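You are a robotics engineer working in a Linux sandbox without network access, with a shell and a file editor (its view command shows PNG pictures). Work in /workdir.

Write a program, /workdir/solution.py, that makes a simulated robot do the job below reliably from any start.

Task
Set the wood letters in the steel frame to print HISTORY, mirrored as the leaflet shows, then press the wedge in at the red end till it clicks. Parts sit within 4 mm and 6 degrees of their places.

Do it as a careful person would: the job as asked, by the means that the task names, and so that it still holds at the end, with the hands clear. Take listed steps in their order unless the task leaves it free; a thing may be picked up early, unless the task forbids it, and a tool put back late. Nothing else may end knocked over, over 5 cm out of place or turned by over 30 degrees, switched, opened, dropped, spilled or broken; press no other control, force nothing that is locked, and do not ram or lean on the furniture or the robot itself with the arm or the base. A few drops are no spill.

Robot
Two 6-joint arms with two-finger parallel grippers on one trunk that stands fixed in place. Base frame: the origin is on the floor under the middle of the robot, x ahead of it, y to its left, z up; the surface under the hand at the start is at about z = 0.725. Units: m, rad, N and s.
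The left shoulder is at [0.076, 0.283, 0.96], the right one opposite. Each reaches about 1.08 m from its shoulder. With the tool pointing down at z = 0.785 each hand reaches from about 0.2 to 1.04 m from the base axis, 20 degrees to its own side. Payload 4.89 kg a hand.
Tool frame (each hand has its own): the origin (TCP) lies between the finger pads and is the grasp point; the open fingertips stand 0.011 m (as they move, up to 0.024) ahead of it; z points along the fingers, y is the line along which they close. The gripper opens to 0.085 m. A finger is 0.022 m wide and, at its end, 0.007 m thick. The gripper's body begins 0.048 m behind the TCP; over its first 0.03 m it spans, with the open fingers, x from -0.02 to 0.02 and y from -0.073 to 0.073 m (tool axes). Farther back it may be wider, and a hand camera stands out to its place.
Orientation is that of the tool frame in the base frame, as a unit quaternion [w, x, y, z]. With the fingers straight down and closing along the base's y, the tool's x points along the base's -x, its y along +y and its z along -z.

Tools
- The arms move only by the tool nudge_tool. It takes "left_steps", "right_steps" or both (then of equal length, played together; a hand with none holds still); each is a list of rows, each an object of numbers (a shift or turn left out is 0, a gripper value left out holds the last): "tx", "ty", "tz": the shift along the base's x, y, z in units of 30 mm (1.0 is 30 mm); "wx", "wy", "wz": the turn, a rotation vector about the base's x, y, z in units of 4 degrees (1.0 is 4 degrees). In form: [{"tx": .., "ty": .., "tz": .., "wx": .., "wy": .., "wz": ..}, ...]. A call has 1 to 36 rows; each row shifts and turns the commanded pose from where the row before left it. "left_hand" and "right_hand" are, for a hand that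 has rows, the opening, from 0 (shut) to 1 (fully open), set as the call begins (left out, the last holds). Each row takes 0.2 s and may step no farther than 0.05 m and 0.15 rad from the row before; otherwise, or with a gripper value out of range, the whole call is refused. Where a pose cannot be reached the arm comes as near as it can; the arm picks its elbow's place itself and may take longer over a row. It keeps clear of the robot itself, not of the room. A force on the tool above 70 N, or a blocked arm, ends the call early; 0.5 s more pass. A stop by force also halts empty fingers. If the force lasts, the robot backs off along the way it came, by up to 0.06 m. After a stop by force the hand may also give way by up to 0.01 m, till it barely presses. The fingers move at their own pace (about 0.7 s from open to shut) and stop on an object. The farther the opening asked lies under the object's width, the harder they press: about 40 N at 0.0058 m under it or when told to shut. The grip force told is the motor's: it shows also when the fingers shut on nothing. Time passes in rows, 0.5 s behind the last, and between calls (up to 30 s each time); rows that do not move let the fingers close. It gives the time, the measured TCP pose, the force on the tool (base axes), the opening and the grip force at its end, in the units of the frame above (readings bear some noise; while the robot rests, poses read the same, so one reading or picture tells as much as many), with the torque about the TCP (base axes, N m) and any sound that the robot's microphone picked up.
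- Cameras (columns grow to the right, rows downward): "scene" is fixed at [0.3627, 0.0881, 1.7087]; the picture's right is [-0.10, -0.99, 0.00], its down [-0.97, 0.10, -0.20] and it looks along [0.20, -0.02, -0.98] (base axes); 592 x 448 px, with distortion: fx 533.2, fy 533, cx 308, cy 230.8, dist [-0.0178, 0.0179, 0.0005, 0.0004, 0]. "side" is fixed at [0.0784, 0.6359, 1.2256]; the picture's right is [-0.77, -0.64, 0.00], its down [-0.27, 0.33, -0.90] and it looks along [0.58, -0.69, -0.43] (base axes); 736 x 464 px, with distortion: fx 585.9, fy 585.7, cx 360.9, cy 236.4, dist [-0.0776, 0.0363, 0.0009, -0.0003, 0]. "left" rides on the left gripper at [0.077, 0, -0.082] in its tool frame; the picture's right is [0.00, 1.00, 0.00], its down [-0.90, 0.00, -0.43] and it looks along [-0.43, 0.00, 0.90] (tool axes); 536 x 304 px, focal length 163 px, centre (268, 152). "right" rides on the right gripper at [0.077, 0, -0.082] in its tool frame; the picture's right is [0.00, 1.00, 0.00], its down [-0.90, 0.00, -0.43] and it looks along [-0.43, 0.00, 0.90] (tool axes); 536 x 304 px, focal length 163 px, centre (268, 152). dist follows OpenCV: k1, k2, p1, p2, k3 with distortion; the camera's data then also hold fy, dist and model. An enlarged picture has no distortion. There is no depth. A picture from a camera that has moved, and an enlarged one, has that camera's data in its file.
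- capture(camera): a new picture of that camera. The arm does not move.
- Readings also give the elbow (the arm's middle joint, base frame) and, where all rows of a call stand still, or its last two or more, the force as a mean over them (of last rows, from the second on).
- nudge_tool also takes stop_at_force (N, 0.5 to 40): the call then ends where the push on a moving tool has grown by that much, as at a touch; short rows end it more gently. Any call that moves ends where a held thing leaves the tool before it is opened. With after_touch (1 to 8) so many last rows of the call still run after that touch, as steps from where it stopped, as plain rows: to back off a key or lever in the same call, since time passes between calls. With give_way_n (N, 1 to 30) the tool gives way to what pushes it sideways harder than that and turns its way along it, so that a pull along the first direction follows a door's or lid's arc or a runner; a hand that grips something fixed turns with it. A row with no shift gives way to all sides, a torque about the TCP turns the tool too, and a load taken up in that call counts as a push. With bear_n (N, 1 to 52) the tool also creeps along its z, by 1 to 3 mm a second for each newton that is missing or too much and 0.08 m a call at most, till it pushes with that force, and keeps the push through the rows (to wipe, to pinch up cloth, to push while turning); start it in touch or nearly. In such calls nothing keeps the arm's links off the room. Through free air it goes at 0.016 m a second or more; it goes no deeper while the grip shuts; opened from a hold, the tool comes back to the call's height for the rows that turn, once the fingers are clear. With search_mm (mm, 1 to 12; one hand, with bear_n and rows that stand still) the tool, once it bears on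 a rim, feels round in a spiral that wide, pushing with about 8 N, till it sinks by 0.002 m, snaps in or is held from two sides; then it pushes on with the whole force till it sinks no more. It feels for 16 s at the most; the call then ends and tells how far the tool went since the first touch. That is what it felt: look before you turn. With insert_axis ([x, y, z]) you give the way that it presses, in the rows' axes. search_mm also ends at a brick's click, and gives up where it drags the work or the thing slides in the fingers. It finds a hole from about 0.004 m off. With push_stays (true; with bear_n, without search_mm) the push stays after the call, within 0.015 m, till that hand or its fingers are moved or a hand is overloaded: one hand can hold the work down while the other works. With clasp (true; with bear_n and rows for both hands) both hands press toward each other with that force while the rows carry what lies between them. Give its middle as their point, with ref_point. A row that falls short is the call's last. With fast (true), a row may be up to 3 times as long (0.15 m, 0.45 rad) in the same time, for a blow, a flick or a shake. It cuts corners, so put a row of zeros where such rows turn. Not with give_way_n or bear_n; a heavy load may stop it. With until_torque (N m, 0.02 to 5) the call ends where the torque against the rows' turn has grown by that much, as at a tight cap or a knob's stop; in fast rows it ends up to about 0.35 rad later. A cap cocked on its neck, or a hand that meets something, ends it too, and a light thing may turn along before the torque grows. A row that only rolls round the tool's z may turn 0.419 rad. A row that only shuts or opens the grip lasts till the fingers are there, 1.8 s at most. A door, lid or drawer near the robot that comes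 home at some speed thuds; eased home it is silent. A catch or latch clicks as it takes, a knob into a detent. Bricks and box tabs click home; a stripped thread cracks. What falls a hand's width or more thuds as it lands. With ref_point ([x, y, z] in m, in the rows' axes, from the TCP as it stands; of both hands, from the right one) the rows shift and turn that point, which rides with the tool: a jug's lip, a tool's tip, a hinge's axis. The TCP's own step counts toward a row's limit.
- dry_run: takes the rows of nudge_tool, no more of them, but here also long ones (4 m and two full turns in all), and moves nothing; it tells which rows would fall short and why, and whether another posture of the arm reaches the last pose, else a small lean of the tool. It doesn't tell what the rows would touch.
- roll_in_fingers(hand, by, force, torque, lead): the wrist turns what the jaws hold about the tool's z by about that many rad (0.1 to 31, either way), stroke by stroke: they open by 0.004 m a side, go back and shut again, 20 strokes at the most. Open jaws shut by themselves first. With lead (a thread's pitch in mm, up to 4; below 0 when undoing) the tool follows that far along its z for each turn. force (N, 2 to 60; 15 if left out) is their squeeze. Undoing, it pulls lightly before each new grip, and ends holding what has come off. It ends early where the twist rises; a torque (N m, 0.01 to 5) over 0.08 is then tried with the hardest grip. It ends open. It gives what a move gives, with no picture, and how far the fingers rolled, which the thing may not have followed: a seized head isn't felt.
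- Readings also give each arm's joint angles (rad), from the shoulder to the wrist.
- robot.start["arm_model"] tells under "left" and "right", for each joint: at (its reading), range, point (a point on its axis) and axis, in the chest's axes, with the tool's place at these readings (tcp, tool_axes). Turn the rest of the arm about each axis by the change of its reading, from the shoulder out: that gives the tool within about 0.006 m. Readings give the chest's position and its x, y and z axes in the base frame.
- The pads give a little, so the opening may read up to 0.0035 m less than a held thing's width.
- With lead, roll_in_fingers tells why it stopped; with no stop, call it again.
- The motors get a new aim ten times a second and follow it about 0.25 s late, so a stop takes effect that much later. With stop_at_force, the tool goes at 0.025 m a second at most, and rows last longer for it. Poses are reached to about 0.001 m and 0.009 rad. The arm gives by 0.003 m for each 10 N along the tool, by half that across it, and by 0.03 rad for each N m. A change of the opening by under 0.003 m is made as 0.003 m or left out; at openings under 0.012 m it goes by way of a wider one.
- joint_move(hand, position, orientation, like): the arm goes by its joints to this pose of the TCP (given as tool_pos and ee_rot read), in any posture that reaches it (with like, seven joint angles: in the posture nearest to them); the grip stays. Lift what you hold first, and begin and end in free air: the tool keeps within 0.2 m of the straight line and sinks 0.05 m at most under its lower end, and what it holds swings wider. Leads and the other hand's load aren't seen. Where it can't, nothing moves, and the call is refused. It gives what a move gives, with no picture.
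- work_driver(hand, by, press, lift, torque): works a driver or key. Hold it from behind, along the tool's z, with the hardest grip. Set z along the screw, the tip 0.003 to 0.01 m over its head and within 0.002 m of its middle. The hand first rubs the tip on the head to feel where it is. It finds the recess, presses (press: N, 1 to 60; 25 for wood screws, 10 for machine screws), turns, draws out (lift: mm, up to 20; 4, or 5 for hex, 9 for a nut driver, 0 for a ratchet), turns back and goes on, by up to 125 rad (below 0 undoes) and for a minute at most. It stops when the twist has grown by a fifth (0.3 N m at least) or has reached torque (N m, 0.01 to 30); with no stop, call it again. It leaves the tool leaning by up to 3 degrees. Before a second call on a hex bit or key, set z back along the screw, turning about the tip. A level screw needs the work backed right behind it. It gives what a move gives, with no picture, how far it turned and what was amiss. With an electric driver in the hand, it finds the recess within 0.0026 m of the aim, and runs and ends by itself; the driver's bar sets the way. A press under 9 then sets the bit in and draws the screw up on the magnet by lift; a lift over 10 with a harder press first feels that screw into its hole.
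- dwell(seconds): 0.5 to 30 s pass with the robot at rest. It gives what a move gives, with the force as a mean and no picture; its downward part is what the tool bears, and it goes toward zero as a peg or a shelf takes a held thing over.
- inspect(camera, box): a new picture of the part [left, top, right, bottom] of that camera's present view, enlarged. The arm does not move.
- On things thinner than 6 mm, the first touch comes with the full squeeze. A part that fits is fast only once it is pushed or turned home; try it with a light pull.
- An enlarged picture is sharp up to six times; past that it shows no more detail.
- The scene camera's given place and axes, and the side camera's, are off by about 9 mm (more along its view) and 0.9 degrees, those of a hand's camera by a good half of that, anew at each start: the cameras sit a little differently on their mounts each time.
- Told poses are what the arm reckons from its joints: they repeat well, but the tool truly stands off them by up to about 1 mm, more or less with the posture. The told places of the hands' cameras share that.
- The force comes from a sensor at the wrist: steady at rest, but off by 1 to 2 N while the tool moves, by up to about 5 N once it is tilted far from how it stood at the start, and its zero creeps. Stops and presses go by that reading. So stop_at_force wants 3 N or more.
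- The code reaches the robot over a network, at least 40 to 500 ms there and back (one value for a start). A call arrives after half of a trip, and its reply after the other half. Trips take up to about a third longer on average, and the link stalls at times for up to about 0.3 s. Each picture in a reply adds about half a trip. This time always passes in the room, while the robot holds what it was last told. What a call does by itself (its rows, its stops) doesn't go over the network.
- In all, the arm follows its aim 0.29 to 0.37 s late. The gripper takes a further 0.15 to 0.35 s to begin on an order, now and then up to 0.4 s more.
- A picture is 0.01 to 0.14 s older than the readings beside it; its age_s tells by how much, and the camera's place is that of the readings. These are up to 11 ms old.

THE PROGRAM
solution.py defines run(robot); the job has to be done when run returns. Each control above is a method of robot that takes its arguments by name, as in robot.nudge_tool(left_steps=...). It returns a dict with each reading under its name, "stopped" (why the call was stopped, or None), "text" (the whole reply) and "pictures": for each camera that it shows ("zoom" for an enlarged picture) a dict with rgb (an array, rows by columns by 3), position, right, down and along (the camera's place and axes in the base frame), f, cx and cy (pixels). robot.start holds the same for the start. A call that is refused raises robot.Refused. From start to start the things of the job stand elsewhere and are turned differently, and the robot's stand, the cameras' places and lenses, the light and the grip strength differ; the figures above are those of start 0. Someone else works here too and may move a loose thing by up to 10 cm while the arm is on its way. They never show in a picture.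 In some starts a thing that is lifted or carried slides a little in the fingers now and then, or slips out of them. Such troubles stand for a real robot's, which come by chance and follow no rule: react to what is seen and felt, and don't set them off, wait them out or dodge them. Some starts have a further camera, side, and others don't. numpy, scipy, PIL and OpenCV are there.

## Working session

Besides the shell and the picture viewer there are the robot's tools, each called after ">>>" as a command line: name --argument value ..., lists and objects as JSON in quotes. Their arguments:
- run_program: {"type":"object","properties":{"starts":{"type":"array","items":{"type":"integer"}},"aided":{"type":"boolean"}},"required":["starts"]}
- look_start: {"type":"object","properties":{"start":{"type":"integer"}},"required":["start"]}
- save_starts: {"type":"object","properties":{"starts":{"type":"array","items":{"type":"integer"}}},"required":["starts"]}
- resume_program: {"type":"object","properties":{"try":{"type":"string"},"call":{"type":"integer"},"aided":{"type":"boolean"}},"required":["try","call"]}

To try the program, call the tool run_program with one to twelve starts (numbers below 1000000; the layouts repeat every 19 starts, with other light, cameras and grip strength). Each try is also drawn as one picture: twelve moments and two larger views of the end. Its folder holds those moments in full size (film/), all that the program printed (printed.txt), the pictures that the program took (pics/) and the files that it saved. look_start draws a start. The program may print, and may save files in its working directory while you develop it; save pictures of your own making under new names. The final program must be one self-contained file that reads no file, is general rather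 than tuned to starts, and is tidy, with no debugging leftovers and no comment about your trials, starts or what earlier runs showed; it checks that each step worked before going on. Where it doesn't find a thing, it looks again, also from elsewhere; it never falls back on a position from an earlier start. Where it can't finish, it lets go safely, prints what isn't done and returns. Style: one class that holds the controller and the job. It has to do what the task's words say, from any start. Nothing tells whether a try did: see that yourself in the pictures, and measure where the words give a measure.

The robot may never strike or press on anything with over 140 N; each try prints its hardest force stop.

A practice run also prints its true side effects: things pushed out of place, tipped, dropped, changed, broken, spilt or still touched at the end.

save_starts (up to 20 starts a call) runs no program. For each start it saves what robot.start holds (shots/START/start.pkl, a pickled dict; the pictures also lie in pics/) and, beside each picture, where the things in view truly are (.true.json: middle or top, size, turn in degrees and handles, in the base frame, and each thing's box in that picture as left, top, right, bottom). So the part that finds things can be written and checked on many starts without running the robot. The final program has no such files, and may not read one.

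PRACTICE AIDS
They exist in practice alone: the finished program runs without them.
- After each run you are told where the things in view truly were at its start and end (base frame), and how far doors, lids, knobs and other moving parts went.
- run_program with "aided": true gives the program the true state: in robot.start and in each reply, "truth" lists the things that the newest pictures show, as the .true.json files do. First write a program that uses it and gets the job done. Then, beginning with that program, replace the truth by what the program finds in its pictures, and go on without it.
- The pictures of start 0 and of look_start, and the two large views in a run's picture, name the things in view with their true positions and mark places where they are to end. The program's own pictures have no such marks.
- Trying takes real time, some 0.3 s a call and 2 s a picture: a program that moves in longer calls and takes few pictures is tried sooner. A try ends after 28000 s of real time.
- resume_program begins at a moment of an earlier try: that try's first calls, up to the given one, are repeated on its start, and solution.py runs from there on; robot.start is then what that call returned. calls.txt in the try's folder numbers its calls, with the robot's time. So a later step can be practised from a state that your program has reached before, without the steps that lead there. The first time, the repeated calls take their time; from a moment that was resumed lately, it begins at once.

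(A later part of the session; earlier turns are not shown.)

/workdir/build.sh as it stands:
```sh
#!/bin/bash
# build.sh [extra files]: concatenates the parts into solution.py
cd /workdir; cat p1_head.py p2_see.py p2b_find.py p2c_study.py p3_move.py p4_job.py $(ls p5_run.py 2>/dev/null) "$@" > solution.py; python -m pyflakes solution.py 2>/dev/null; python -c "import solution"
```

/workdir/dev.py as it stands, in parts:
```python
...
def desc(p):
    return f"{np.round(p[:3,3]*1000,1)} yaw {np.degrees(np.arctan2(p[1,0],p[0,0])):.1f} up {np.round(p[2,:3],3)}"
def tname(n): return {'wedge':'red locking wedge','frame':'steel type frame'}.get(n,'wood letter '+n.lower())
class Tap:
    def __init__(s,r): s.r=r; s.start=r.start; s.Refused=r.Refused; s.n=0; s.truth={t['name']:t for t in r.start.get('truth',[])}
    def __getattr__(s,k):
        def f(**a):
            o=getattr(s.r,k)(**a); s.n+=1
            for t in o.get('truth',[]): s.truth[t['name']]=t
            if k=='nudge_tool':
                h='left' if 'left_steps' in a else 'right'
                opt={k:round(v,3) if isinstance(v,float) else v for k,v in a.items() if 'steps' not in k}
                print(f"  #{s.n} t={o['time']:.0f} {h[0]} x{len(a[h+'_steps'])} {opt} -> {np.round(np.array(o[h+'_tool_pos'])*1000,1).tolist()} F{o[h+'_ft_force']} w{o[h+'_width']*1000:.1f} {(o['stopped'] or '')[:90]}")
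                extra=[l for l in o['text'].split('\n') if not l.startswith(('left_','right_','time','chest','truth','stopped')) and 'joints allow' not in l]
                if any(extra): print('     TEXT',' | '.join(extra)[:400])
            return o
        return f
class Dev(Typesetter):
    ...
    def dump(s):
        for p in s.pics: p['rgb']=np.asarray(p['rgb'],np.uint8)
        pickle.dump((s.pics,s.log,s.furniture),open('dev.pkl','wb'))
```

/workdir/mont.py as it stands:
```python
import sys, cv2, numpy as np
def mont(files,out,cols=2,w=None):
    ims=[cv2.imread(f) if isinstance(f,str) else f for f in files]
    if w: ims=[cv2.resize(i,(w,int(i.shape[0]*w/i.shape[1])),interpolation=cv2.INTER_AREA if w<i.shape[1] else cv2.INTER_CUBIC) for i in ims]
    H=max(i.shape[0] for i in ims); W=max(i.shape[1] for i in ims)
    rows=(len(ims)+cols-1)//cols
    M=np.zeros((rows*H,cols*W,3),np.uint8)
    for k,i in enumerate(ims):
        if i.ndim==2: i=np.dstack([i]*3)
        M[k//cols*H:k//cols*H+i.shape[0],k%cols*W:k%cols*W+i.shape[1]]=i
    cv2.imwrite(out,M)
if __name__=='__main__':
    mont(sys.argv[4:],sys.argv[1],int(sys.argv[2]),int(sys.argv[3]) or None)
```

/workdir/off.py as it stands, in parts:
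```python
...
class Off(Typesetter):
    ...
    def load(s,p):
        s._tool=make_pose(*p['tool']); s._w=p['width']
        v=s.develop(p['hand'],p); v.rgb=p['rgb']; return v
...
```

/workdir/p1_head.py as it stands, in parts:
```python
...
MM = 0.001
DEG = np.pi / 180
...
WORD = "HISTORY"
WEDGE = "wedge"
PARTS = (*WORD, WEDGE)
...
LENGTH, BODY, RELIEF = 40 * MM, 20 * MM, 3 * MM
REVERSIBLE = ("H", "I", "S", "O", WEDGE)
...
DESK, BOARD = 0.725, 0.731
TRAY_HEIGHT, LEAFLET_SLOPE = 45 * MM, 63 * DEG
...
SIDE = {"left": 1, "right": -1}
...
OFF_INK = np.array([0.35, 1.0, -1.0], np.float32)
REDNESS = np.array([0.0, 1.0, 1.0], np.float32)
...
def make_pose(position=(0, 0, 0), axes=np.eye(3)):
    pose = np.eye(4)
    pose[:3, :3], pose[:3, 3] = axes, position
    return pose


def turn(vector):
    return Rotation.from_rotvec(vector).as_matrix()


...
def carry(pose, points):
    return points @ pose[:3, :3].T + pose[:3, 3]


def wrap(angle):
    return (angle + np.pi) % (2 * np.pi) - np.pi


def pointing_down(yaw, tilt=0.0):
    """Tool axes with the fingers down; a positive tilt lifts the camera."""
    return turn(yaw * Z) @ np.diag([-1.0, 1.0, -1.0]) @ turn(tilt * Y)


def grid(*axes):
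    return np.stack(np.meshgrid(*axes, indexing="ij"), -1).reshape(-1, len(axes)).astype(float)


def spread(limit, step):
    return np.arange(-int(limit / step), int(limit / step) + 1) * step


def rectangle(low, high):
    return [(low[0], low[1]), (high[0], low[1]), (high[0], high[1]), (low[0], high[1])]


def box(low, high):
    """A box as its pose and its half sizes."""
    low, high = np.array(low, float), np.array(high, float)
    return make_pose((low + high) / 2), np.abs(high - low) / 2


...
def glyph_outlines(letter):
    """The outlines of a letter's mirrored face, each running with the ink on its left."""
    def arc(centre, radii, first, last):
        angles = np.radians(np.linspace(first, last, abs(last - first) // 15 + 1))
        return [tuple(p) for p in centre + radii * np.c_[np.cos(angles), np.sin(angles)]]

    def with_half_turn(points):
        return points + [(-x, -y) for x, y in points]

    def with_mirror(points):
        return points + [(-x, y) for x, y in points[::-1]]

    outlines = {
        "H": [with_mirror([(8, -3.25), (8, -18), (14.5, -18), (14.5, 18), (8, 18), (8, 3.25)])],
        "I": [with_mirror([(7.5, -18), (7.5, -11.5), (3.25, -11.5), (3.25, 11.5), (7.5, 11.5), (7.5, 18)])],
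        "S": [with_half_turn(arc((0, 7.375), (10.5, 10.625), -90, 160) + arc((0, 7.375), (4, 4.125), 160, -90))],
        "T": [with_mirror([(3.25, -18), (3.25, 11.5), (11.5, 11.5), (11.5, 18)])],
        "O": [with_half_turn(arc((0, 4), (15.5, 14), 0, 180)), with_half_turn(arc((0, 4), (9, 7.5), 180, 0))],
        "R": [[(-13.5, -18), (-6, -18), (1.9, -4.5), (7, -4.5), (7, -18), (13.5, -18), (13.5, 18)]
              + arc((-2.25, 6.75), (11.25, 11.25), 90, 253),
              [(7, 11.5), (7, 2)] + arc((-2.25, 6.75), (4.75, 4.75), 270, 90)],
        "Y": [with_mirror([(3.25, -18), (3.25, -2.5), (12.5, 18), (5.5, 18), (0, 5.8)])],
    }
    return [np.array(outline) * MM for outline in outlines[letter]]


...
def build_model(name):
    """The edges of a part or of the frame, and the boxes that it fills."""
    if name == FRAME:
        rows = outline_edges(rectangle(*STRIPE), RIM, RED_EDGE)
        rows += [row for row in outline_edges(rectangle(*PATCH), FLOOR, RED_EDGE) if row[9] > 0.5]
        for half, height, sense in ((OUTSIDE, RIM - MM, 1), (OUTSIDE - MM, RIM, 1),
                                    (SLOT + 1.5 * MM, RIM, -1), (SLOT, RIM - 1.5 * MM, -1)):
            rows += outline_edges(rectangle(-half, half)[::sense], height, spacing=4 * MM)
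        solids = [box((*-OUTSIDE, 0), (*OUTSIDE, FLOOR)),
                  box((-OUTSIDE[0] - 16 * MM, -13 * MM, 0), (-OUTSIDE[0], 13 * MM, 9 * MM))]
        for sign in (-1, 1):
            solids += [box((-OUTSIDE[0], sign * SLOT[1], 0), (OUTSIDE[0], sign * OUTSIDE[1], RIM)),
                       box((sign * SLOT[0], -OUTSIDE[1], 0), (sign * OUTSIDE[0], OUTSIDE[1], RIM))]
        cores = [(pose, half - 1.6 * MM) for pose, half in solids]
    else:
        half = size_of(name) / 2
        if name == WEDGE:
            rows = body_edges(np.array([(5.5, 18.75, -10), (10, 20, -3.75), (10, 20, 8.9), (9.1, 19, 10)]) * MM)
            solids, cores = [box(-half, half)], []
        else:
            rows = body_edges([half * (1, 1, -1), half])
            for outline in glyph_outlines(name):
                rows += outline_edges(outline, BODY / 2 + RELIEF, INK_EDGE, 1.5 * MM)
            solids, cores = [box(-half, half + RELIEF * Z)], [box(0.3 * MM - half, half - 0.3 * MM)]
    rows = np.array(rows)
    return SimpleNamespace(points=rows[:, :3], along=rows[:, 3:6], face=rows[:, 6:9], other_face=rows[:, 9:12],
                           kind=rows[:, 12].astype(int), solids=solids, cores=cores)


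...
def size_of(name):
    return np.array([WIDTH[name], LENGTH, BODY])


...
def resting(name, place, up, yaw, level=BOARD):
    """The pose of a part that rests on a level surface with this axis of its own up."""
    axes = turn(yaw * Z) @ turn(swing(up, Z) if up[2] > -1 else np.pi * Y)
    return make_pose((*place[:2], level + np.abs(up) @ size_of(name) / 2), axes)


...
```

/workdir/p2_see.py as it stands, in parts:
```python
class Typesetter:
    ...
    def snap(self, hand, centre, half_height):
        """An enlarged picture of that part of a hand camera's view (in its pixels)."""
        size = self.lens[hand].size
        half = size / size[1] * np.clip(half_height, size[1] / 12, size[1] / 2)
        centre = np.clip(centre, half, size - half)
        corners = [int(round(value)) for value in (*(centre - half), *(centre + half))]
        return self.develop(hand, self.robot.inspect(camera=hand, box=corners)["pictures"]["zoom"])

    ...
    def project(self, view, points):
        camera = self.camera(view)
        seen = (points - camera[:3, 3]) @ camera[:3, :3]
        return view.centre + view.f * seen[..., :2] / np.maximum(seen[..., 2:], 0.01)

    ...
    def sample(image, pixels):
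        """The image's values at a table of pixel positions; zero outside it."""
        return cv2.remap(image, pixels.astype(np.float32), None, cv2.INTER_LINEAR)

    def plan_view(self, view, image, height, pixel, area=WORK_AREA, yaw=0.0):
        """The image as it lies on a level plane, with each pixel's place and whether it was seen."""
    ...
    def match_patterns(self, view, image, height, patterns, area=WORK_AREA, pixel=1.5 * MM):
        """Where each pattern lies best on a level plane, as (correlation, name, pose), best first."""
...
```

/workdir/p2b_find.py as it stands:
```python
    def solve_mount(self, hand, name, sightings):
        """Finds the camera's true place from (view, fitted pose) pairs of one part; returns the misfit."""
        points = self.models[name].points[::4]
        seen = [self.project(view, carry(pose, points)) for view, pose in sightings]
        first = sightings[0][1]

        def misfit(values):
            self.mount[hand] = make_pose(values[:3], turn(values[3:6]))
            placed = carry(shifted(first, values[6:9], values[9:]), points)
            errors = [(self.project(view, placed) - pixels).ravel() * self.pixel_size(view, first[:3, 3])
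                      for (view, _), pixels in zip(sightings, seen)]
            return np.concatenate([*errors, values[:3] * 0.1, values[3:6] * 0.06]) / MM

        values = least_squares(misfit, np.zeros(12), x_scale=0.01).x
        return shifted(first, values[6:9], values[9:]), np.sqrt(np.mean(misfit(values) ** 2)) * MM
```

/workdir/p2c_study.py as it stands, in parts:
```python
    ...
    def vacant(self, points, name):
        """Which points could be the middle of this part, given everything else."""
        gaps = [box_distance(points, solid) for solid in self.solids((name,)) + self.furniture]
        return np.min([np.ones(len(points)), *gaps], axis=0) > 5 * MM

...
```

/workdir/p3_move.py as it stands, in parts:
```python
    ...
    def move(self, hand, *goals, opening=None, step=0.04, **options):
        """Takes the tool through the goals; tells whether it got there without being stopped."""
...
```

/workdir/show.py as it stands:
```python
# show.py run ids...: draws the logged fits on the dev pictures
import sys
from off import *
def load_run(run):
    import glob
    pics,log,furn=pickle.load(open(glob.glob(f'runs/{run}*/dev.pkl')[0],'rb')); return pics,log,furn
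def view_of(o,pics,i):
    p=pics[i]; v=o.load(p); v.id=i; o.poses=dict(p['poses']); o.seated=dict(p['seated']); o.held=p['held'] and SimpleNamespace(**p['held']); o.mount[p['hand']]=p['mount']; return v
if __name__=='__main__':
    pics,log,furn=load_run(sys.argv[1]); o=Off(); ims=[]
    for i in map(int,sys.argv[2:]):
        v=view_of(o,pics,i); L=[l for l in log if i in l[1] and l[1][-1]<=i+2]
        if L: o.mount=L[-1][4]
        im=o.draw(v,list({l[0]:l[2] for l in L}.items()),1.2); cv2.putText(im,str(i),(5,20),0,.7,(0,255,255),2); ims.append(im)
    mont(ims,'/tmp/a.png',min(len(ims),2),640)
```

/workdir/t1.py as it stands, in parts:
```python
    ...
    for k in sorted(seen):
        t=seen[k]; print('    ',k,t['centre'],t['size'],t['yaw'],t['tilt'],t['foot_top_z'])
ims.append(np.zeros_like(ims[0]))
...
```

View /tmp/a.png

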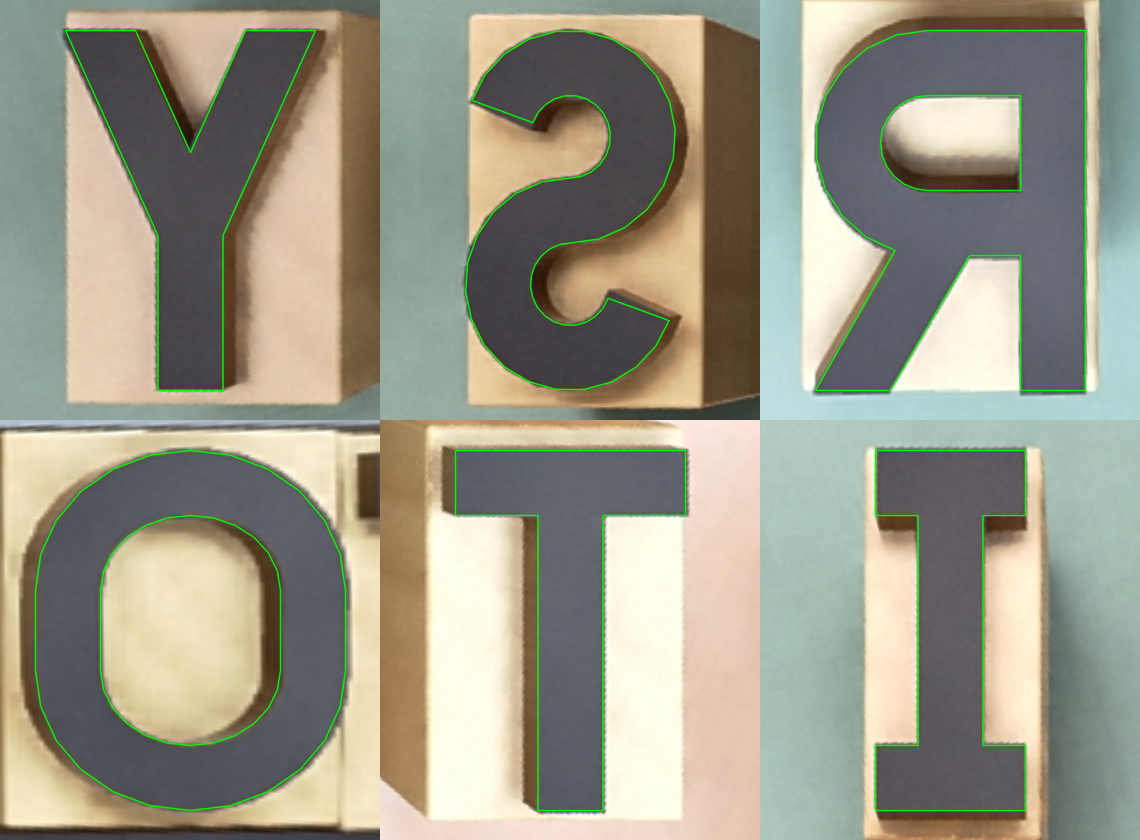

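```bash
cd /workdir; python - <<'E'
s=open('p1_head.py').read()
s=s.replace("[(5.5, 18.75, -10), (10, 20, -3.75), (10, 20, 8.9), (9.1, 19, 10)]","[(5.5, 18.75, -10), (10, 20, -3.75), (10, 20, 9.5)]")
s=s.replace("[(3.25, -18), (3.25, -2.5), (12.5, 18), (5.5, 18), (0, 5.8)]","[(3.25, -18), (3.25, -3), (12.75, 18), (5.6, 18), (0, 5.5)]")
open('p1_head.py','w').write(s)
import json,glob,numpy as np
for k in range(19):
    T={}
    for f in glob.glob(f'shots/{k}/pics/*.true.json'):
        for t in json.load(open(f))['things']: T.setdefault(t['name'],t)
    parts=np.array([t['centre'] for n,t in T.items() if n.startswith('wood letter') or 'wedge' in n])
    def sh(n): return (np.round(T[n]['centre'][:2],2).tolist(),T[n]['yaw']) if n in T else None
    other=[(n,np.round(t['centre'][:2],2).tolist(),t['foot_top_z'][1]) for n,t in T.items() if not any(w in n for w in ('wood','wedge','frame','folder','papers','in tray')) and t['centre'][0]<0.9 and abs(t['centre'][1])<0.55 and t['centre'][2]>.72]
    print(k,len(parts),'tray',sh('in tray'),'stack',sh('stack of papers'),'leaf',sh('wood type leaflet'),'board',sh('wood type board'),other)
E
cat > dev3.py <<'E'
def run(robot):
    s=Dev(robot)
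    for h in SIDE: s.move(h,make_pose((0.65,0.19*SIDE[h],0.99),pointing_down(0,15*DEG)))
    for h in SIDE:
        s.snap(h,(268,110),102); s.snap(h,(268,152),152)
    s.dump()
E
sed -i 's/^                print(f"  #{s.n}/                if not QUIET: print(f"  #{s.n}/; s/^class Tap:/QUIET=False\nclass Tap:/' dev.py; echo "QUIET=True" >> dev3.py; ./build.sh dev.py dev3.py
```

```text
0 8 tray ([0.62, -0.41], -90.0) stack ([0.92, -0.39], -90.0) leaf None board None []
1 8 tray None stack ([0.86, -0.39], -90.0) leaf None board None []
2 8 tray None stack ([0.86, -0.44], -90.0) leaf None board None [('pocket diary', [0.7, 0.42], 0.741)]Traceback (most recent call last):
  File "<stdin>", line 12, in <module>
KeyError: 'foot_top_z'
```

>>> run_program --starts '[1,2,3,7,10,16,17,18]'

```text
start 1: the program ran to its end; ended at 4 s after 6 calls; force stops 0; side effects: none; picture: runs/010_start1/film.png
truly, at the start (base frame, m): steel type frame middle [0.552, 0.05, 0.738], turned -90.0 degrees; wood letter h middle [0.52, 0.23, 0.743], turned -84.0 degrees; wood letter i middle [0.548, -0.156, 0.743], turned 89.0 degrees; wood letter s middle [0.6, -0.2, 0.743], turned -95.0 degrees; wood letter t middle [0.628, 0.139, 0.743], turned -144.0 degrees; wood letter o middle [0.633, 0.328, 0.743], turned 43.0 degrees; wood letter r middle [0.544, 0.287, 0.743], turned 2.0 degrees; wood letter y middle [0.602, -0.132, 0.743], turned 180.0 degrees; red locking wedge middle [0.504, -0.185, 0.741], turned 175.0 degrees; blue folder middle [0.865, -0.389, 0.986], turned -89.0 degrees; stack of papers middle [0.865, -0.386, 0.973], turned -90.0 degrees; black folder middle [0.867, -0.384, 0.96], turned -90.0 degrees; stack of papers middle [0.865, -0.386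, 0.947], turned -91.0 degrees; black folder middle [0.865, -0.385, 0.933], turned -91.0 degrees; stack of papers middle [0.863, -0.387, 0.885], turned -90.0 degrees; stack of papers middle [0.866, -0.388, 0.875], turned -91.0 degrees
truly, at the end (base frame, m): steel type frame middle [0.552, 0.05, 0.738], turned -90.0 degrees; wood letter h middle [0.52, 0.23, 0.743], turned -84.0 degrees; wood letter i middle [0.548, -0.156, 0.743], turned 89.0 degrees; wood letter s middle [0.6, -0.2, 0.743], turned -95.0 degrees; wood letter t middle [0.628, 0.139, 0.743], turned -144.0 degrees; wood letter o middle [0.633, 0.328, 0.743], turned 43.0 degrees; wood letter r middle [0.544, 0.287, 0.743], turned 2.0 degrees; wood letter y middle [0.602, -0.132, 0.743], turned 180.0 degrees; red locking wedge middle [0.504, -0.185, 0.741], turned 175.0 degrees; stack of papers middle [0.865, -0.386, 0.973], turned -90.0 degrees; black folder middle [0.867, -0.384, 0.96], turned -90.0 degrees; blue folder middle [0.865, -0.389, 0.986], turned -89.0 degrees; stack of papers middle [0.865, -0.386, 0.947], turned -91.0 degrees; black folder middle [0.865, -0.385, 0.933], turned -91.0 degrees; stack of papers middle [0.863, -0.387, 0.885], turned -90.0 degrees; wood type board middle [0.56, 0.05, 0.728], turned -90.0 degrees

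start 2: the program ran to its end; ended at 4 s after 6 calls; force stops 0; side effects: none; picture: runs/010_start2/film.png
truly, at the start (base frame, m): steel type frame middle [0.551, 0.014, 0.738], turned 19.0 degrees; wood letter h middle [0.487, 0.184, 0.743], turned 103.0 degrees; wood letter i middle [0.55, -0.103, 0.743], turned -104.0 degrees; wood letter s middle [0.6, -0.25, 0.743], turned -95.0 degrees; wood letter t middle [0.661, 0.15, 0.737], turned -6.0 degrees; wood letter o middle [0.633, 0.248, 0.743], turned -42.0 degrees; wood letter r middle [0.538, 0.244, 0.743], turned 8.0 degrees; wood letter y middle [0.602, -0.182, 0.743], turned 180.0 degrees; red locking wedge middle [0.54, -0.24, 0.741], turned -34.0 degrees; blue folder middle [0.865, -0.439, 0.986], turned -89.0 degrees; stack of papers middle [0.865, -0.436, 0.973], turned -90.0 degrees; black folder middle [0.867, -0.434, 0.96], turned -90.0 degrees; stack of papers middle [0.865, -0.436, 0.947], turned -91.0 degrees; black folder middle [0.865, -0.435, 0.933], turned -91.0 degrees; stack of papers middle [0.863, -0.437, 0.885], turned -90.0 degrees; pocket diary middle [0.703, 0.424, 0.733], turned -79.0 degrees
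truly, at the end (base frame, m): steel type frame middle [0.551, 0.014, 0.738], turned 19.0 degrees; wood letter h middle [0.487, 0.184, 0.743], turned 103.0 degrees; wood letter i middle [0.55, -0.103, 0.743], turned -104.0 degrees; wood letter s middle [0.6, -0.25, 0.743], turned -95.0 degrees; wood letter t middle [0.661, 0.15, 0.737], turned -6.0 degrees; wood letter o middle [0.633, 0.248, 0.743], turned -42.0 degrees; wood letter r middle [0.538, 0.244, 0.743], turned 8.0 degrees; wood letter y middle [0.602, -0.182, 0.743], turned 180.0 degrees; red locking wedge middle [0.54, -0.24, 0.741], turned -34.0 degrees; wood type leaflet middle [0.829, -0.037, 0.858], turned -91.0 degrees; disc player play key middle [0.881, 0.235, 0.765], slid to -0.0 (shut 0.0, open 0.002); stack of papers middle [0.865, -0.436, 0.973], turned -90.0 degrees; black folder middle [0.867, -0.434, 0.96], turned -90.0 degrees; blue folder middle [0.865, -0.439, 0.986], turned -89.0 degrees; stack of papers middle [0.865, -0.436, 0.947], turned -91.0 degrees; black folder middle [0.865, -0.435, 0.933], turned -91.0 degrees
truly, parts that move: disc player play key slides from 0 (shut) to 2 (open) mm: -0 at the start, -0 to -0 on the way, -0 at the end

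start 3: the program ran to its end; ended at 5 s after 6 calls; force stops 0; side effects: none; picture: runs/010_start3/film.png
truly, at the start (base frame, m): steel type frame middle [0.539, -0.004, 0.738], turned -101.0 degrees; wood letter h middle [0.52, 0.18, 0.743], turned -84.0 degrees; wood letter i middle [0.518, -0.18, 0.743], turned -90.0 degrees; wood letter s middle [0.6, -0.25, 0.743], turned -95.0 degrees; wood letter t middle [0.657, 0.08, 0.741], turned 126.0 degrees; wood letter o middle [0.643, 0.291, 0.741], turned -39.0 degrees; wood letter r middle [0.546, 0.238, 0.743], turned -133.0 degrees; wood letter y middle [0.602, -0.182, 0.743], turned 180.0 degrees; red locking wedge middle [0.524, -0.225, 0.741], turned -69.0 degrees; in tray middle [0.57, -0.462, 0.747], turned -90.0 degrees; pocket diary middle [0.696, 0.376, 0.733], turned -94.0 degrees; wood type board middle [0.56, 0.0, 0.728], turned -90.0 degrees; stack of papers middle [0.865, -0.436, 0.973], turned -90.0 degrees; blue folder middle [0.865, -0.439, 0.986], turned -89.0 degrees; disc player play key middle [0.881, 0.235, 0.765], slid to -0.0 (shut 0.0, open 0.002); black folder middle [0.867, -0.434, 0.96], turned -90.0 degrees
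truly, at the end (base frame, m): steel type frame middle [0.539, -0.004, 0.738], turned -101.0 degrees; wood letter h middle [0.52, 0.18, 0.743], turned -84.0 degrees; wood letter i middle [0.518, -0.18, 0.743], turned -90.0 degrees; wood letter s middle [0.6, -0.25, 0.743], turned -95.0 degrees; wood letter t middle [0.657, 0.08, 0.741], turned 126.0 degrees; wood letter o middle [0.643, 0.291, 0.741], turned -39.0 degrees; wood letter r middle [0.546, 0.238, 0.743], turned -133.0 degrees; wood letter y middle [0.602, -0.182, 0.743], turned 180.0 degrees; red locking wedge middle [0.524, -0.225, 0.741], turned -69.0 degrees; wood type leaflet middle [0.824, -0.063, 0.858], turned -89.0 degrees; pocket diary middle [0.696, 0.376, 0.733], turned -94.0 degrees; disc player play key middle [0.881, 0.235, 0.765], slid to -0.0 (shut 0.0, open 0.002); stack of papers middle [0.865, -0.436, 0.973], turned -90.0 degrees; black folder middle [0.867, -0.434, 0.96], turned -90.0 degrees; blue folder middle [0.865, -0.439, 0.986], turned -89.0 degrees; stack of papers middle [0.865, -0.436, 0.947], turned -91.0 degrees
truly, parts that move: disc player play key slides from 0 (shut) to 2 (open) mm: -0 at the start, -0 to -0 on the way, -0 at the end

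start 7: the program ran to its end; ended at 3 s after 6 calls; force stops 0; side effects: none; picture: runs/010_start7/film.png
truly, at the start (base frame, m): steel type frame middle [0.518, 0.017, 0.738], turned -139.0 degrees; wood letter h middle [0.517, 0.196, 0.743], turned 177.0 degrees; wood letter i middle [0.539, -0.211, 0.743], turned 87.0 degrees; wood letter s middle [0.6, -0.25, 0.743], turned -95.0 degrees; wood letter t middle [0.68, 0.168, 0.737], turned 179.0 degrees; wood letter o middle [0.632, 0.269, 0.743], turned -81.0 degrees; wood letter r middle [0.518, 0.247, 0.743], turned 90.0 degrees; wood letter y middle [0.602, -0.182, 0.743], turned 180.0 degrees; red locking wedge middle [0.536, -0.255, 0.741], turned -19.0 degrees; blue folder middle [0.865, -0.439, 0.986], turned -89.0 degrees; stack of papers middle [0.865, -0.436, 0.973], turned -90.0 degrees; black folder middle [0.867, -0.434, 0.96], turned -90.0 degrees; stack of papers middle [0.865, -0.436, 0.947], turned -91.0 degrees; black folder middle [0.865, -0.435, 0.933], turned -91.0 degrees; in tray middle [0.57, -0.462, 0.747], turned -90.0 degrees; wood type board middle [0.56, 0.0, 0.728], turned -90.0 degrees
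truly, at the end (base frame, m): steel type frame middle [0.518, 0.017, 0.738], turned -139.0 degrees; wood letter h middle [0.517, 0.196, 0.743], turned 177.0 degrees; wood letter i middle [0.539, -0.211, 0.743], turned 87.0 degrees; wood letter s middle [0.6, -0.25, 0.743], turned -95.0 degrees; wood letter t middle [0.68, 0.168, 0.737], turned 179.0 degrees; wood letter o middle [0.632, 0.269, 0.743], turned -81.0 degrees; wood letter r middle [0.518, 0.247, 0.743], turned 90.0 degrees; wood letter y middle [0.602, -0.182, 0.743], turned 180.0 degrees; red locking wedge middle [0.536, -0.255, 0.741], turned -19.0 degrees; wood type leaflet middle [0.821, -0.076, 0.858], turned -91.0 degrees; disc player play key middle [0.881, 0.235, 0.765], slid to -0.0 (shut 0.0, open 0.002); stack of papers middle [0.865, -0.436, 0.973], turned -90.0 degrees; black folder middle [0.867, -0.434, 0.96], turned -90.0 degrees; blue folder middle [0.865, -0.439, 0.986], turned -89.0 degrees; stack of papers middle [0.865, -0.436, 0.947], turned -91.0 degrees; black folder middle [0.865, -0.435, 0.933], turned -91.0 degrees
truly, parts that move: disc player play key slides from 0 (shut) to 2 (open) mm: -0 at the start, -0 to -0 on the way, -0 at the end

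start 10: the program ran to its end; ended at 4 s after 6 calls; force stops 0; side effects: none; picture: runs/010_start10/film.png
truly, at the start (base frame, m): steel type frame middle [0.552, 0.0, 0.738], turned -90.0 degrees; wood letter h middle [0.527, 0.198, 0.743], turned -106.0 degrees; wood letter i middle [0.471, -0.158, 0.742], turned 84.0 degrees; wood letter s middle [0.6, -0.25, 0.743], turned -95.0 degrees; wood letter t middle [0.623, 0.092, 0.743], turned -80.0 degrees; wood letter o middle [0.6, 0.246, 0.743], turned 0.0 degrees; wood letter r middle [0.518, 0.247, 0.743], turned 90.0 degrees; wood letter y middle [0.602, -0.182, 0.743], turned 180.0 degrees; red locking wedge middle [0.537, -0.243, 0.741], turned -76.0 degrees; wood type leaflet middle [0.805, -0.054, 0.858], turned -90.0 degrees; blue folder middle [0.865, -0.439, 0.986], turned -89.0 degrees; stack of papers middle [0.865, -0.436, 0.973], turned -90.0 degrees; black folder middle [0.867, -0.434, 0.96], turned -90.0 degrees; stack of papers middle [0.865, -0.436, 0.947], turned -91.0 degrees; black folder middle [0.865, -0.435, 0.933], turned -91.0 degrees; stack of papers middle [0.863, -0.437, 0.885], turned -90.0 degrees
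truly, at the end (base frame, m): steel type frame middle [0.552, 0.0, 0.738], turned -90.0 degrees; wood letter h middle [0.527, 0.198, 0.743], turned -106.0 degrees; wood letter i middle [0.471, -0.158, 0.742], turned 84.0 degrees; wood letter s middle [0.6, -0.25, 0.743], turned -95.0 degrees; wood letter t middle [0.623, 0.092, 0.743], turned -80.0 degrees; wood letter o middle [0.6, 0.246, 0.743], turned 0.0 degrees; wood letter r middle [0.518, 0.247, 0.743], turned 90.0 degrees; wood letter y middle [0.602, -0.182, 0.743], turned 180.0 degrees; red locking wedge middle [0.537, -0.243, 0.741], turned -76.0 degrees; wood type leaflet middle [0.805, -0.054, 0.858], turned -90.0 degrees; pocket diary middle [0.725, 0.342, 0.733], turned -77.0 degrees; disc player play key middle [0.881, 0.235, 0.765], slid to -0.0 (shut 0.0, open 0.002); stack of papers middle [0.865, -0.436, 0.973], turned -90.0 degrees; black folder middle [0.867, -0.434, 0.96], turned -90.0 degrees; blue folder middle [0.865, -0.439, 0.986], turned -89.0 degrees; stack of papers middle [0.865, -0.436, 0.947], turned -91.0 degrees
truly, parts that move: disc player play key slides from 0 (shut) to 2 (open) mm: -0 at the start, -0 to -0 on the way, -0 at the end

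start 16: the program ran to its end; ended at 6 s after 6 calls; force stops 0; side effects: none; picture: runs/010_start16/film.png
truly, at the start (base frame, m): steel type frame middle [0.561, -0.031, 0.738], turned -162.0 degrees; wood letter h middle [0.52, 0.18, 0.743], turned -84.0 degrees; wood letter i middle [0.518, -0.18, 0.743], turned -90.0 degrees; wood letter s middle [0.6, -0.25, 0.743], turned -95.0 degrees; wood letter t middle [0.663, 0.097, 0.74], turned 65.0 degrees; wood letter o middle [0.626, 0.246, 0.743], turned -135.0 degrees; wood letter r middle [0.547, 0.243, 0.743], turned 61.0 degrees; wood letter y middle [0.602, -0.182, 0.743], turned -180.0 degrees; red locking wedge middle [0.531, -0.224, 0.741], turned 79.0 degrees; in tray middle [0.57, -0.462, 0.747], turned -90.0 degrees; wood type board middle [0.56, 0.0, 0.728], turned -90.0 degrees; pocket diary middle [0.702, 0.335, 0.733], turned -89.0 degrees; stack of papers middle [0.866, -0.436, 0.973], turned -90.0 degrees; blue folder middle [0.865, -0.439, 0.986], turned -89.0 degrees; stack of papers middle [0.866, -0.436, 0.947], turned -91.0 degrees; black folder middle [0.867, -0.434, 0.96], turned -90.0 degrees
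truly, at the end (base frame, m): steel type frame middle [0.561, -0.031, 0.738], turned -162.0 degrees; wood letter h middle [0.52, 0.18, 0.743], turned -84.0 degrees; wood letter i middle [0.518, -0.18, 0.743], turned -90.0 degrees; wood letter s middle [0.6, -0.25, 0.743], turned -95.0 degrees; wood letter t middle [0.663, 0.097, 0.74], turned 65.0 degrees; wood letter o middle [0.626, 0.246, 0.743], turned -135.0 degrees; wood letter r middle [0.547, 0.243, 0.743], turned 61.0 degrees; wood letter y middle [0.602, -0.182, 0.743], turned -180.0 degrees; red locking wedge middle [0.531, -0.224, 0.741], turned 79.0 degrees; wood type leaflet middle [0.813, -0.07, 0.858], turned -90.0 degrees; pocket diary middle [0.702, 0.335, 0.733], turned -89.0 degrees; disc player play key middle [0.881, 0.235, 0.765], slid to -0.0 (shut 0.0, open 0.002); stack of papers middle [0.866, -0.436, 0.973], turned -90.0 degrees; black folder middle [0.867, -0.434, 0.96], turned -90.0 degrees; blue folder middle [0.865, -0.439, 0.986], turned -89.0 degrees; stack of papers middle [0.866, -0.436, 0.947], turned -91.0 degrees
truly, parts that move: disc player play key slides from 0 (shut) to 2 (open) mm: -0 at the start, -0 to -0 on the way, -0 at the end

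start 17: the program ran to its end; ended at 4 s after 6 calls; force stops 0; side effects: none; picture: runs/010_start17/film.png
truly, at the start (base frame, m): steel type frame middle [0.552, 0.0, 0.738], turned -90.0 degrees; wood letter h middle [0.465, 0.18, 0.741], turned 155.0 degrees; wood letter i middle [0.459, -0.153, 0.734], turned -169.0 degrees; wood letter s middle [0.6, -0.25, 0.743], turned -95.0 degrees; wood letter t middle [0.661, 0.17, 0.74], turned 143.0 degrees; wood letter o middle [0.6, 0.246, 0.743], turned 0.0 degrees; wood letter r middle [0.518, 0.247, 0.743], turned 90.0 degrees; wood letter y middle [0.602, -0.182, 0.743], turned 180.0 degrees; red locking wedge middle [0.533, -0.213, 0.741], turned 93.0 degrees; blue folder middle [0.865, -0.439, 0.986], turned -89.0 degrees; stack of papers middle [0.865, -0.436, 0.973], turned -90.0 degrees; black folder middle [0.867, -0.434, 0.96], turned -90.0 degrees; stack of papers middle [0.865, -0.436, 0.947], turned -91.0 degrees; black folder middle [0.865, -0.435, 0.933], turned -91.0 degrees; stack of papers middle [0.863, -0.437, 0.885], turned -90.0 degrees; stack of papers middle [0.866, -0.438, 0.875], turned -91.0 degrees
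truly, at the end (base frame, m): steel type frame middle [0.552, 0.0, 0.738], turned -90.0 degrees; wood letter h middle [0.465, 0.18, 0.741], turned 155.0 degrees; wood letter i middle [0.459, -0.153, 0.734], turned -169.0 degrees; wood letter s middle [0.6, -0.25, 0.743], turned -95.0 degrees; wood letter t middle [0.661, 0.17, 0.74], turned 143.0 degrees; wood letter o middle [0.6, 0.246, 0.743], turned 0.0 degrees; wood letter r middle [0.518, 0.247, 0.743], turned 90.0 degrees; wood letter y middle [0.602, -0.182, 0.743], turned 180.0 degrees; red locking wedge middle [0.533, -0.213, 0.741], turned 93.0 degrees; wood type leaflet middle [0.811, -0.072, 0.858], turned -92.0 degrees; disc player play key middle [0.881, 0.235, 0.765], slid to -0.0 (shut 0.0, open 0.002); pocket diary middle [0.727, 0.376, 0.733], turned -75.0 degrees; stack of papers middle [0.865, -0.436, 0.973], turned -90.0 degrees; black folder middle [0.867, -0.434, 0.96], turned -90.0 degrees; blue folder middle [0.865, -0.439, 0.986], turned -89.0 degrees; stack of papers middle [0.865, -0.436, 0.947], turned -91.0 degrees
truly, parts that move: disc player play key slides from 0 (shut) to 2 (open) mm: -0 at the start, -0 to -0 on the way, -0 at the end

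start 18: the program ran to its end; ended at 5 s after 6 calls; force stops 0; side effects: none; picture: runs/010_start18/film.png
truly, at the start (base frame, m): steel type frame middle [0.507, 0.049, 0.738], turned 2.0 degrees; wood letter h middle [0.564, 0.174, 0.743], turned -4.0 degrees; wood letter i middle [0.518, -0.18, 0.743], turned -90.0 degrees; wood letter s middle [0.6, -0.25, 0.743], turned -95.0 degrees; wood letter t middle [0.677, 0.145, 0.737], turned 68.0 degrees; wood letter o middle [0.6, 0.246, 0.743], turned 0.0 degrees; wood letter r middle [0.518, 0.247, 0.743], turned 90.0 degrees; wood letter y middle [0.602, -0.182, 0.743], turned 180.0 degrees; red locking wedge middle [0.477, -0.305, 0.735], turned -105.0 degrees; stack of papers middle [0.865, -0.436, 0.973], turned -90.0 degrees; black folder middle [0.867, -0.434, 0.96], turned -90.0 degrees; blue folder middle [0.865, -0.439, 0.986], turned -89.0 degrees; wood type leaflet middle [0.845, -0.079, 0.858], turned -92.0 degrees; stack of papers middle [0.865, -0.436, 0.947], turned -91.0 degrees; black folder middle [0.865, -0.435, 0.933], turned -91.0 degrees; stack of papers middle [0.863, -0.437, 0.885], turned -90.0 degrees
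truly, at the end (base frame, m): steel type frame middle [0.507, 0.049, 0.738], turned 2.0 degrees; wood letter h middle [0.564, 0.174, 0.743], turned -4.0 degrees; wood letter i middle [0.518, -0.18, 0.743], turned -90.0 degrees; wood letter s middle [0.6, -0.25, 0.743], turned -95.0 degrees; wood letter t middle [0.677, 0.145, 0.737], turned 68.0 degrees; wood letter o middle [0.6, 0.246, 0.743], turned 0.0 degrees; wood letter r middle [0.518, 0.247, 0.743], turned 90.0 degrees; wood letter y middle [0.602, -0.182, 0.743], turned 180.0 degrees; red locking wedge middle [0.477, -0.305, 0.735], turned -105.0 degrees; wood type leaflet middle [0.845, -0.079, 0.858], turned -92.0 degrees; pocket diary middle [0.72, 0.374, 0.733], turned -81.0 degrees; disc player play key middle [0.881, 0.235, 0.765], slid to -0.0 (shut 0.0, open 0.002); stack of papers middle [0.865, -0.436, 0.973], turned -90.0 degrees; black folder middle [0.867, -0.434, 0.96], turned -90.0 degrees; blue folder middle [0.865, -0.439, 0.986], turned -89.0 degrees; stack of papers middle [0.865, -0.436, 0.947], turned -91.0 degrees
truly, parts that move: disc player play key slides from 0 (shut) to 2 (open) mm: -0 at the start, -0 to -0 on the way, -0 at the end
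```

```bash
cd /workdir
python - <<'E'
import pickle,cv2
from mont import mont
ims=[]
for s in (2,10,17,18):
    P=pickle.load(open(f'runs/010_start{s}/dev.pkl','rb'))[0]
    ims+=[P[i]['rgb'][:,:,::-1].copy() for i in (0,2,1)]
mont(ims,'/tmp/a.png',3,480)
E
```

```text
(no output)
```

View /tmp/a.png

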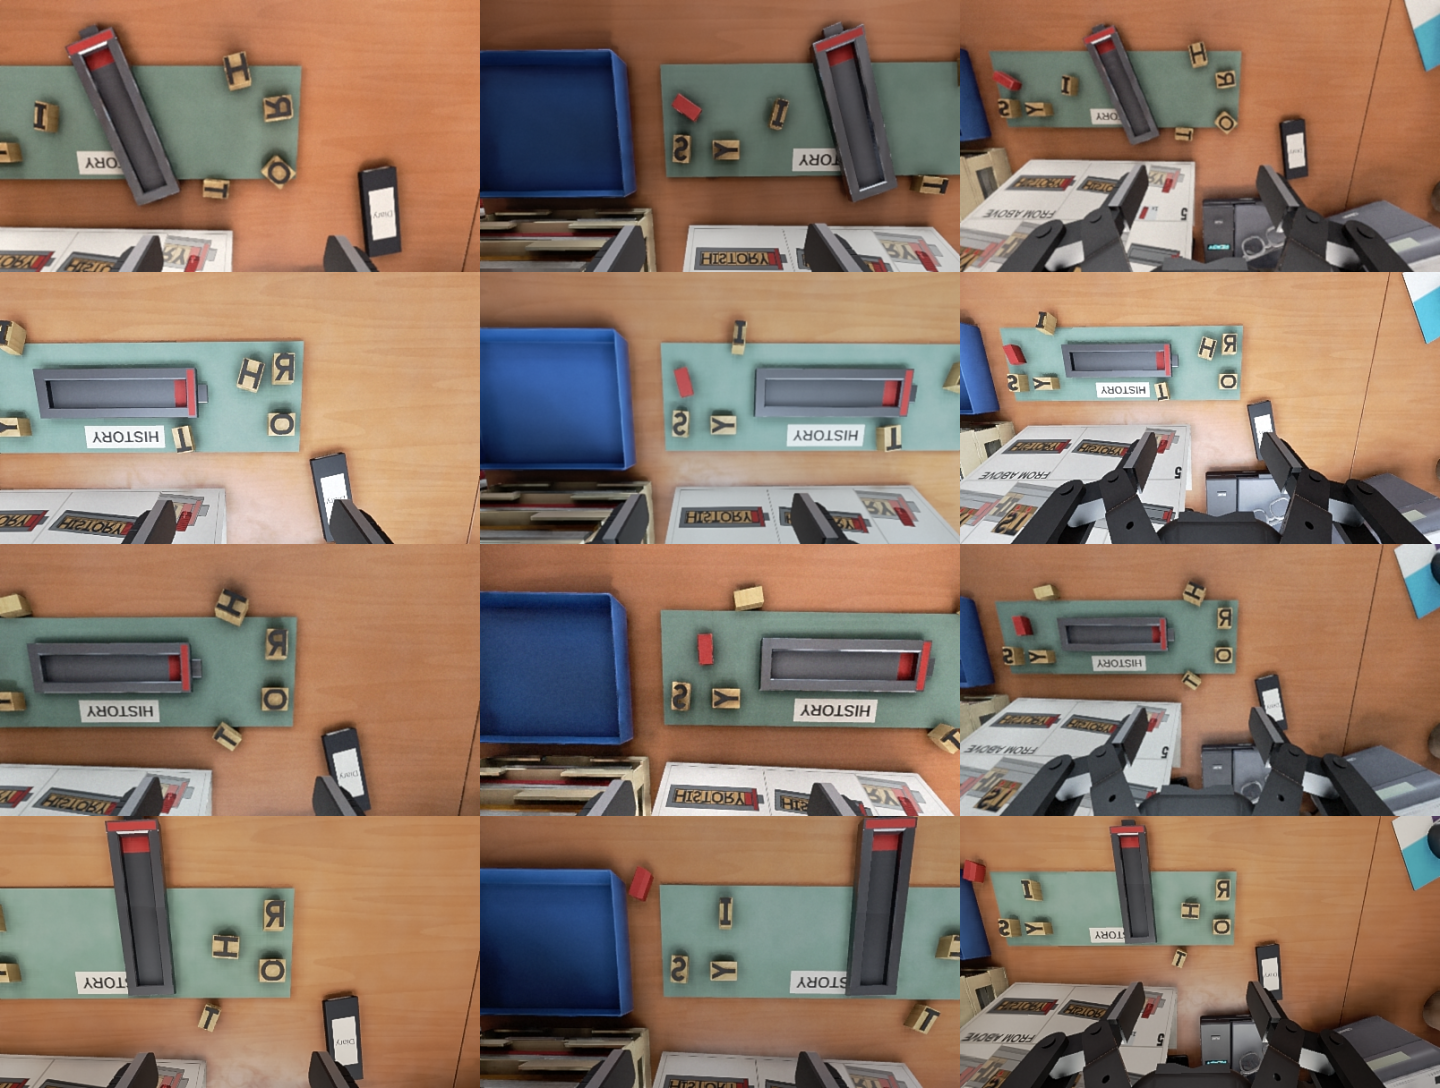

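```bash
cd /workdir; cat > p2d_survey.py <<'E'
    # ---------------------------------------------------------------- searching the desk

    def map_furniture(self):
        """Boxes round the leaflet, the tray and the paper racks behind the tray."""
        views, textures = self.wide_views, []
        for view in views:
            detail = cv2.GaussianBlur(view.colour, (0, 0), 1.5) - cv2.GaussianBlur(view.colour, (0, 0), 6)
            textures.append(np.tanh(detail / 0.08))
        sheet = grid(np.arange(0.02, 0.16, 4 * MM), spread(0.24, 4 * MM), [0])[None]

        def agreement(plane):
            return np.prod([self.sample(texture, self.project(view, carry(plane, sheet)))
                            for view, texture in zip(views, textures)], axis=0).mean()

        # The leaflet is the sloping plane on which both hands' pictures look alike.
        leaflet = max((make_pose((foot, 0, DESK), turn(yaw * Z) @ turn(-LEAFLET_SLOPE * Y))
                       for foot in np.arange(0.62, 0.88, 3 * MM) for yaw in spread(10 * DEG, 2 * DEG)), key=agreement)
        place, half = box((-0.2, -0.6, -0.4), (0.32, 0.6, 0))
        self.furniture = [(leaflet @ place, half)]

        blue = False
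        for view in views:
            plan, places, seen = self.plan_view(view, view.colour, DESK, 2 * MM)
            if np.sum(found := seen & (plan[..., 2] - plan[..., 1] > 0.7)) > np.sum(blue):
                blue = found
        if np.sum(blue) > 2000:
            labels = cv2.connectedComponents(cv2.morphologyEx(np.uint8(blue), cv2.MORPH_OPEN, np.ones((7, 7))))[1]
            tray = places[labels == np.bincount(labels[labels > 0]).argmax()]
            low, high = np.percentile(tray, (0.3, 99.7), axis=0)
            self.furniture += [box((*low, DESK), (*high, DESK + TRAY_HEIGHT)),
                               box((high[0], low[1], DESK), (high[0] + 0.3, high[1] + 0.02, DESK + 0.3))]

    def candidates(self, names):
        """Places in the overviews that look like the faces of these things, as (name, pose), best first."""
        matches = []
        for view in self.overviews:
            letters = {name: (glyph_outlines(name), -size_of(name)[:2] / 2, size_of(name)[:2] / 2)
                       for name in names if name in WORD}
            if letters:
                matches += self.match_patterns(view, view.colour @ -OFF_INK, BOARD + BODY + RELIEF, letters)
            if WEDGE in names:
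                half = size_of(WEDGE)[:2] / 2
                matches += self.match_patterns(view, view.colour @ REDNESS, BOARD + BODY,
                                               {WEDGE: ([rectangle(-half, half)], -half - 9 * MM, half + 9 * MM)})
        return [(score, name, resting(name, pose[:3, 3], Z, np.arctan2(pose[1, 0], pose[0, 0])))
                for score, name, pose in sorted(matches, key=lambda match: -match[0]) if score > 0.5]

E
cat > t7.py <<'E'
from show import *
import json,glob
exec(open('p2d_survey.py').read().replace('\n    ','\n').replace('    # --','# --'))
Off.map_furniture=map_furniture; Off.candidates=candidates
def truth(k):
    T={}
    for f in glob.glob(f'shots/{k%19}/pics/*.true.json'):
        for t in json.load(open(f))['things']: T.setdefault(t['name'],t)
    return T
if __name__=='__main__':
  for s in (1,2,3,7,10,16,17,18):
    P=pickle.load(open(f'runs/010_start{s}/dev.pkl','rb'))[0]; o=Off(); V=[o.load(p) for p in P]; T=truth(s)
    o.wide_views=V[1::2]; o.overviews=V[::2]
    t=time.time(); o.map_furniture(); t1=time.time()
    L=o.furniture[0][0]@np.linalg.inv(box((-0.2, -0.6, -0.4), (0.32, 0.6, 0))[0])
    print(s,'leaf',desc(L)[:34],[ (np.round((p[:2,3]-h[:2])*1000),np.round((p[:2,3]+h[:2])*1000)) for p,h in o.furniture[1:2]],round(t1-t,1))
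    C=o.candidates(PARTS); print('  t',round(time.time()-t1,1),end=' ')
    for n in PARTS:
        t=T[tname(n)]; good=[];bad=[]
        for sc,m,p in C:
            if m!=n or not o.vacant(p[None,:3,3],n)[0]: continue
            dy=wrap((np.arctan2(p[1,0],p[0,0])-t['yaw']*DEG)*(2 if n in REVERSIBLE else 1))
            (good if np.linalg.norm(p[:2,3]-t['centre'][:2])<.025 and abs(dy)<.5 else bad).append(sc)
        print(f"{n[0]} {max(good,default=0):.2f}/{max(bad,default=0):.2f}",end='  ')
    print()
E
python t7.py
```

```text
1 leaf [755.   0. 725.] yaw 0.0 up [0.891 [(array([ 454., -558.]), array([ 680., -290.]))] 0.4
  t 7.6 H 0.92/0.61  I 0.85/0.80  S 0.84/0.52  T 0.88/0.83  O 0.94/0.91  R 0.81/0.61  Y 0.88/0.69  w 0.96/0.87  
2 leaf [686.   0. 725.] yaw 8.0 up [0.891 [(array([ 450., -558.]), array([ 672., -340.]))] 0.4
  t 7.4 H 0.93/0.68  I 0.88/0.76  S 0.83/0.58  T 0.93/0.80  O 0.92/0.83  R 0.87/0.64  Y 0.86/0.72  w 0.97/0.96  
3 leaf [620.   0. 725.] yaw 0.0 up [0.891 [(array([ 456., -558.]), array([ 676., -334.]))] 0.3
  t 7.2 H 0.93/0.71  I 0.87/0.73  S 0.82/0.51  T 0.00/0.79  O 0.00/0.51  R 0.86/0.62  Y 0.87/0.70  w 0.97/0.88  
7 leaf [722.   0. 725.] yaw -4.0 up [0.89 [(array([ 458., -558.]), array([ 684., -338.]))] 0.3
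  t 7.1 H 0.91/0.65  I 0.82/0.76  S 0.80/0.56  T 0.91/0.80  O 0.95/0.92  R 0.94/0.60  Y 0.83/0.73  w 0.95/0.91  
10 leaf [620.   0. 725.] yaw -2.0 up [0.89 [(array([ 456., -558.]), array([ 672., -340.]))] 0.3
  t 7.1 H 0.92/0.69  I 0.00/0.75  S 0.75/0.54  T 0.90/0.77  O 0.86/0.69  R 0.87/0.59  Y 0.79/0.70  w 0.98/0.88  
16 leaf [644.   0. 725.] yaw 10.0 up [0.89 [(array([ 456., -558.]), array([ 676., -336.]))] 0.3
  t 7.1 H 0.92/0.67  I 0.84/0.71  S 0.79/0.53  T 0.00/0.78  O 0.00/0.50  R 0.90/0.58  Y 0.86/0.70  w 0.97/0.89  
17 leaf [620.   0. 725.] yaw 0.0 up [0.891 [(array([ 446., -558.]), array([ 676., -344.]))] 0.3
  t 7.1 H 0.81/0.71  I 0.00/0.77  S 0.86/0.67  T 0.00/0.78  O 0.86/0.67  R 0.84/0.63  Y 0.92/0.68  w 0.96/0.87  
18 leaf [752.   0. 725.] yaw -2.0 up [0.89 [(array([ 452., -558.]), array([ 676., -344.]))] 0.3
  t 7.1 H 0.89/0.65  I 0.79/0.77  S 0.86/0.57  T 0.91/0.79  O 0.86/0.69  R 0.87/0.55  Y 0.87/0.74  w 0.88/0.94  
```

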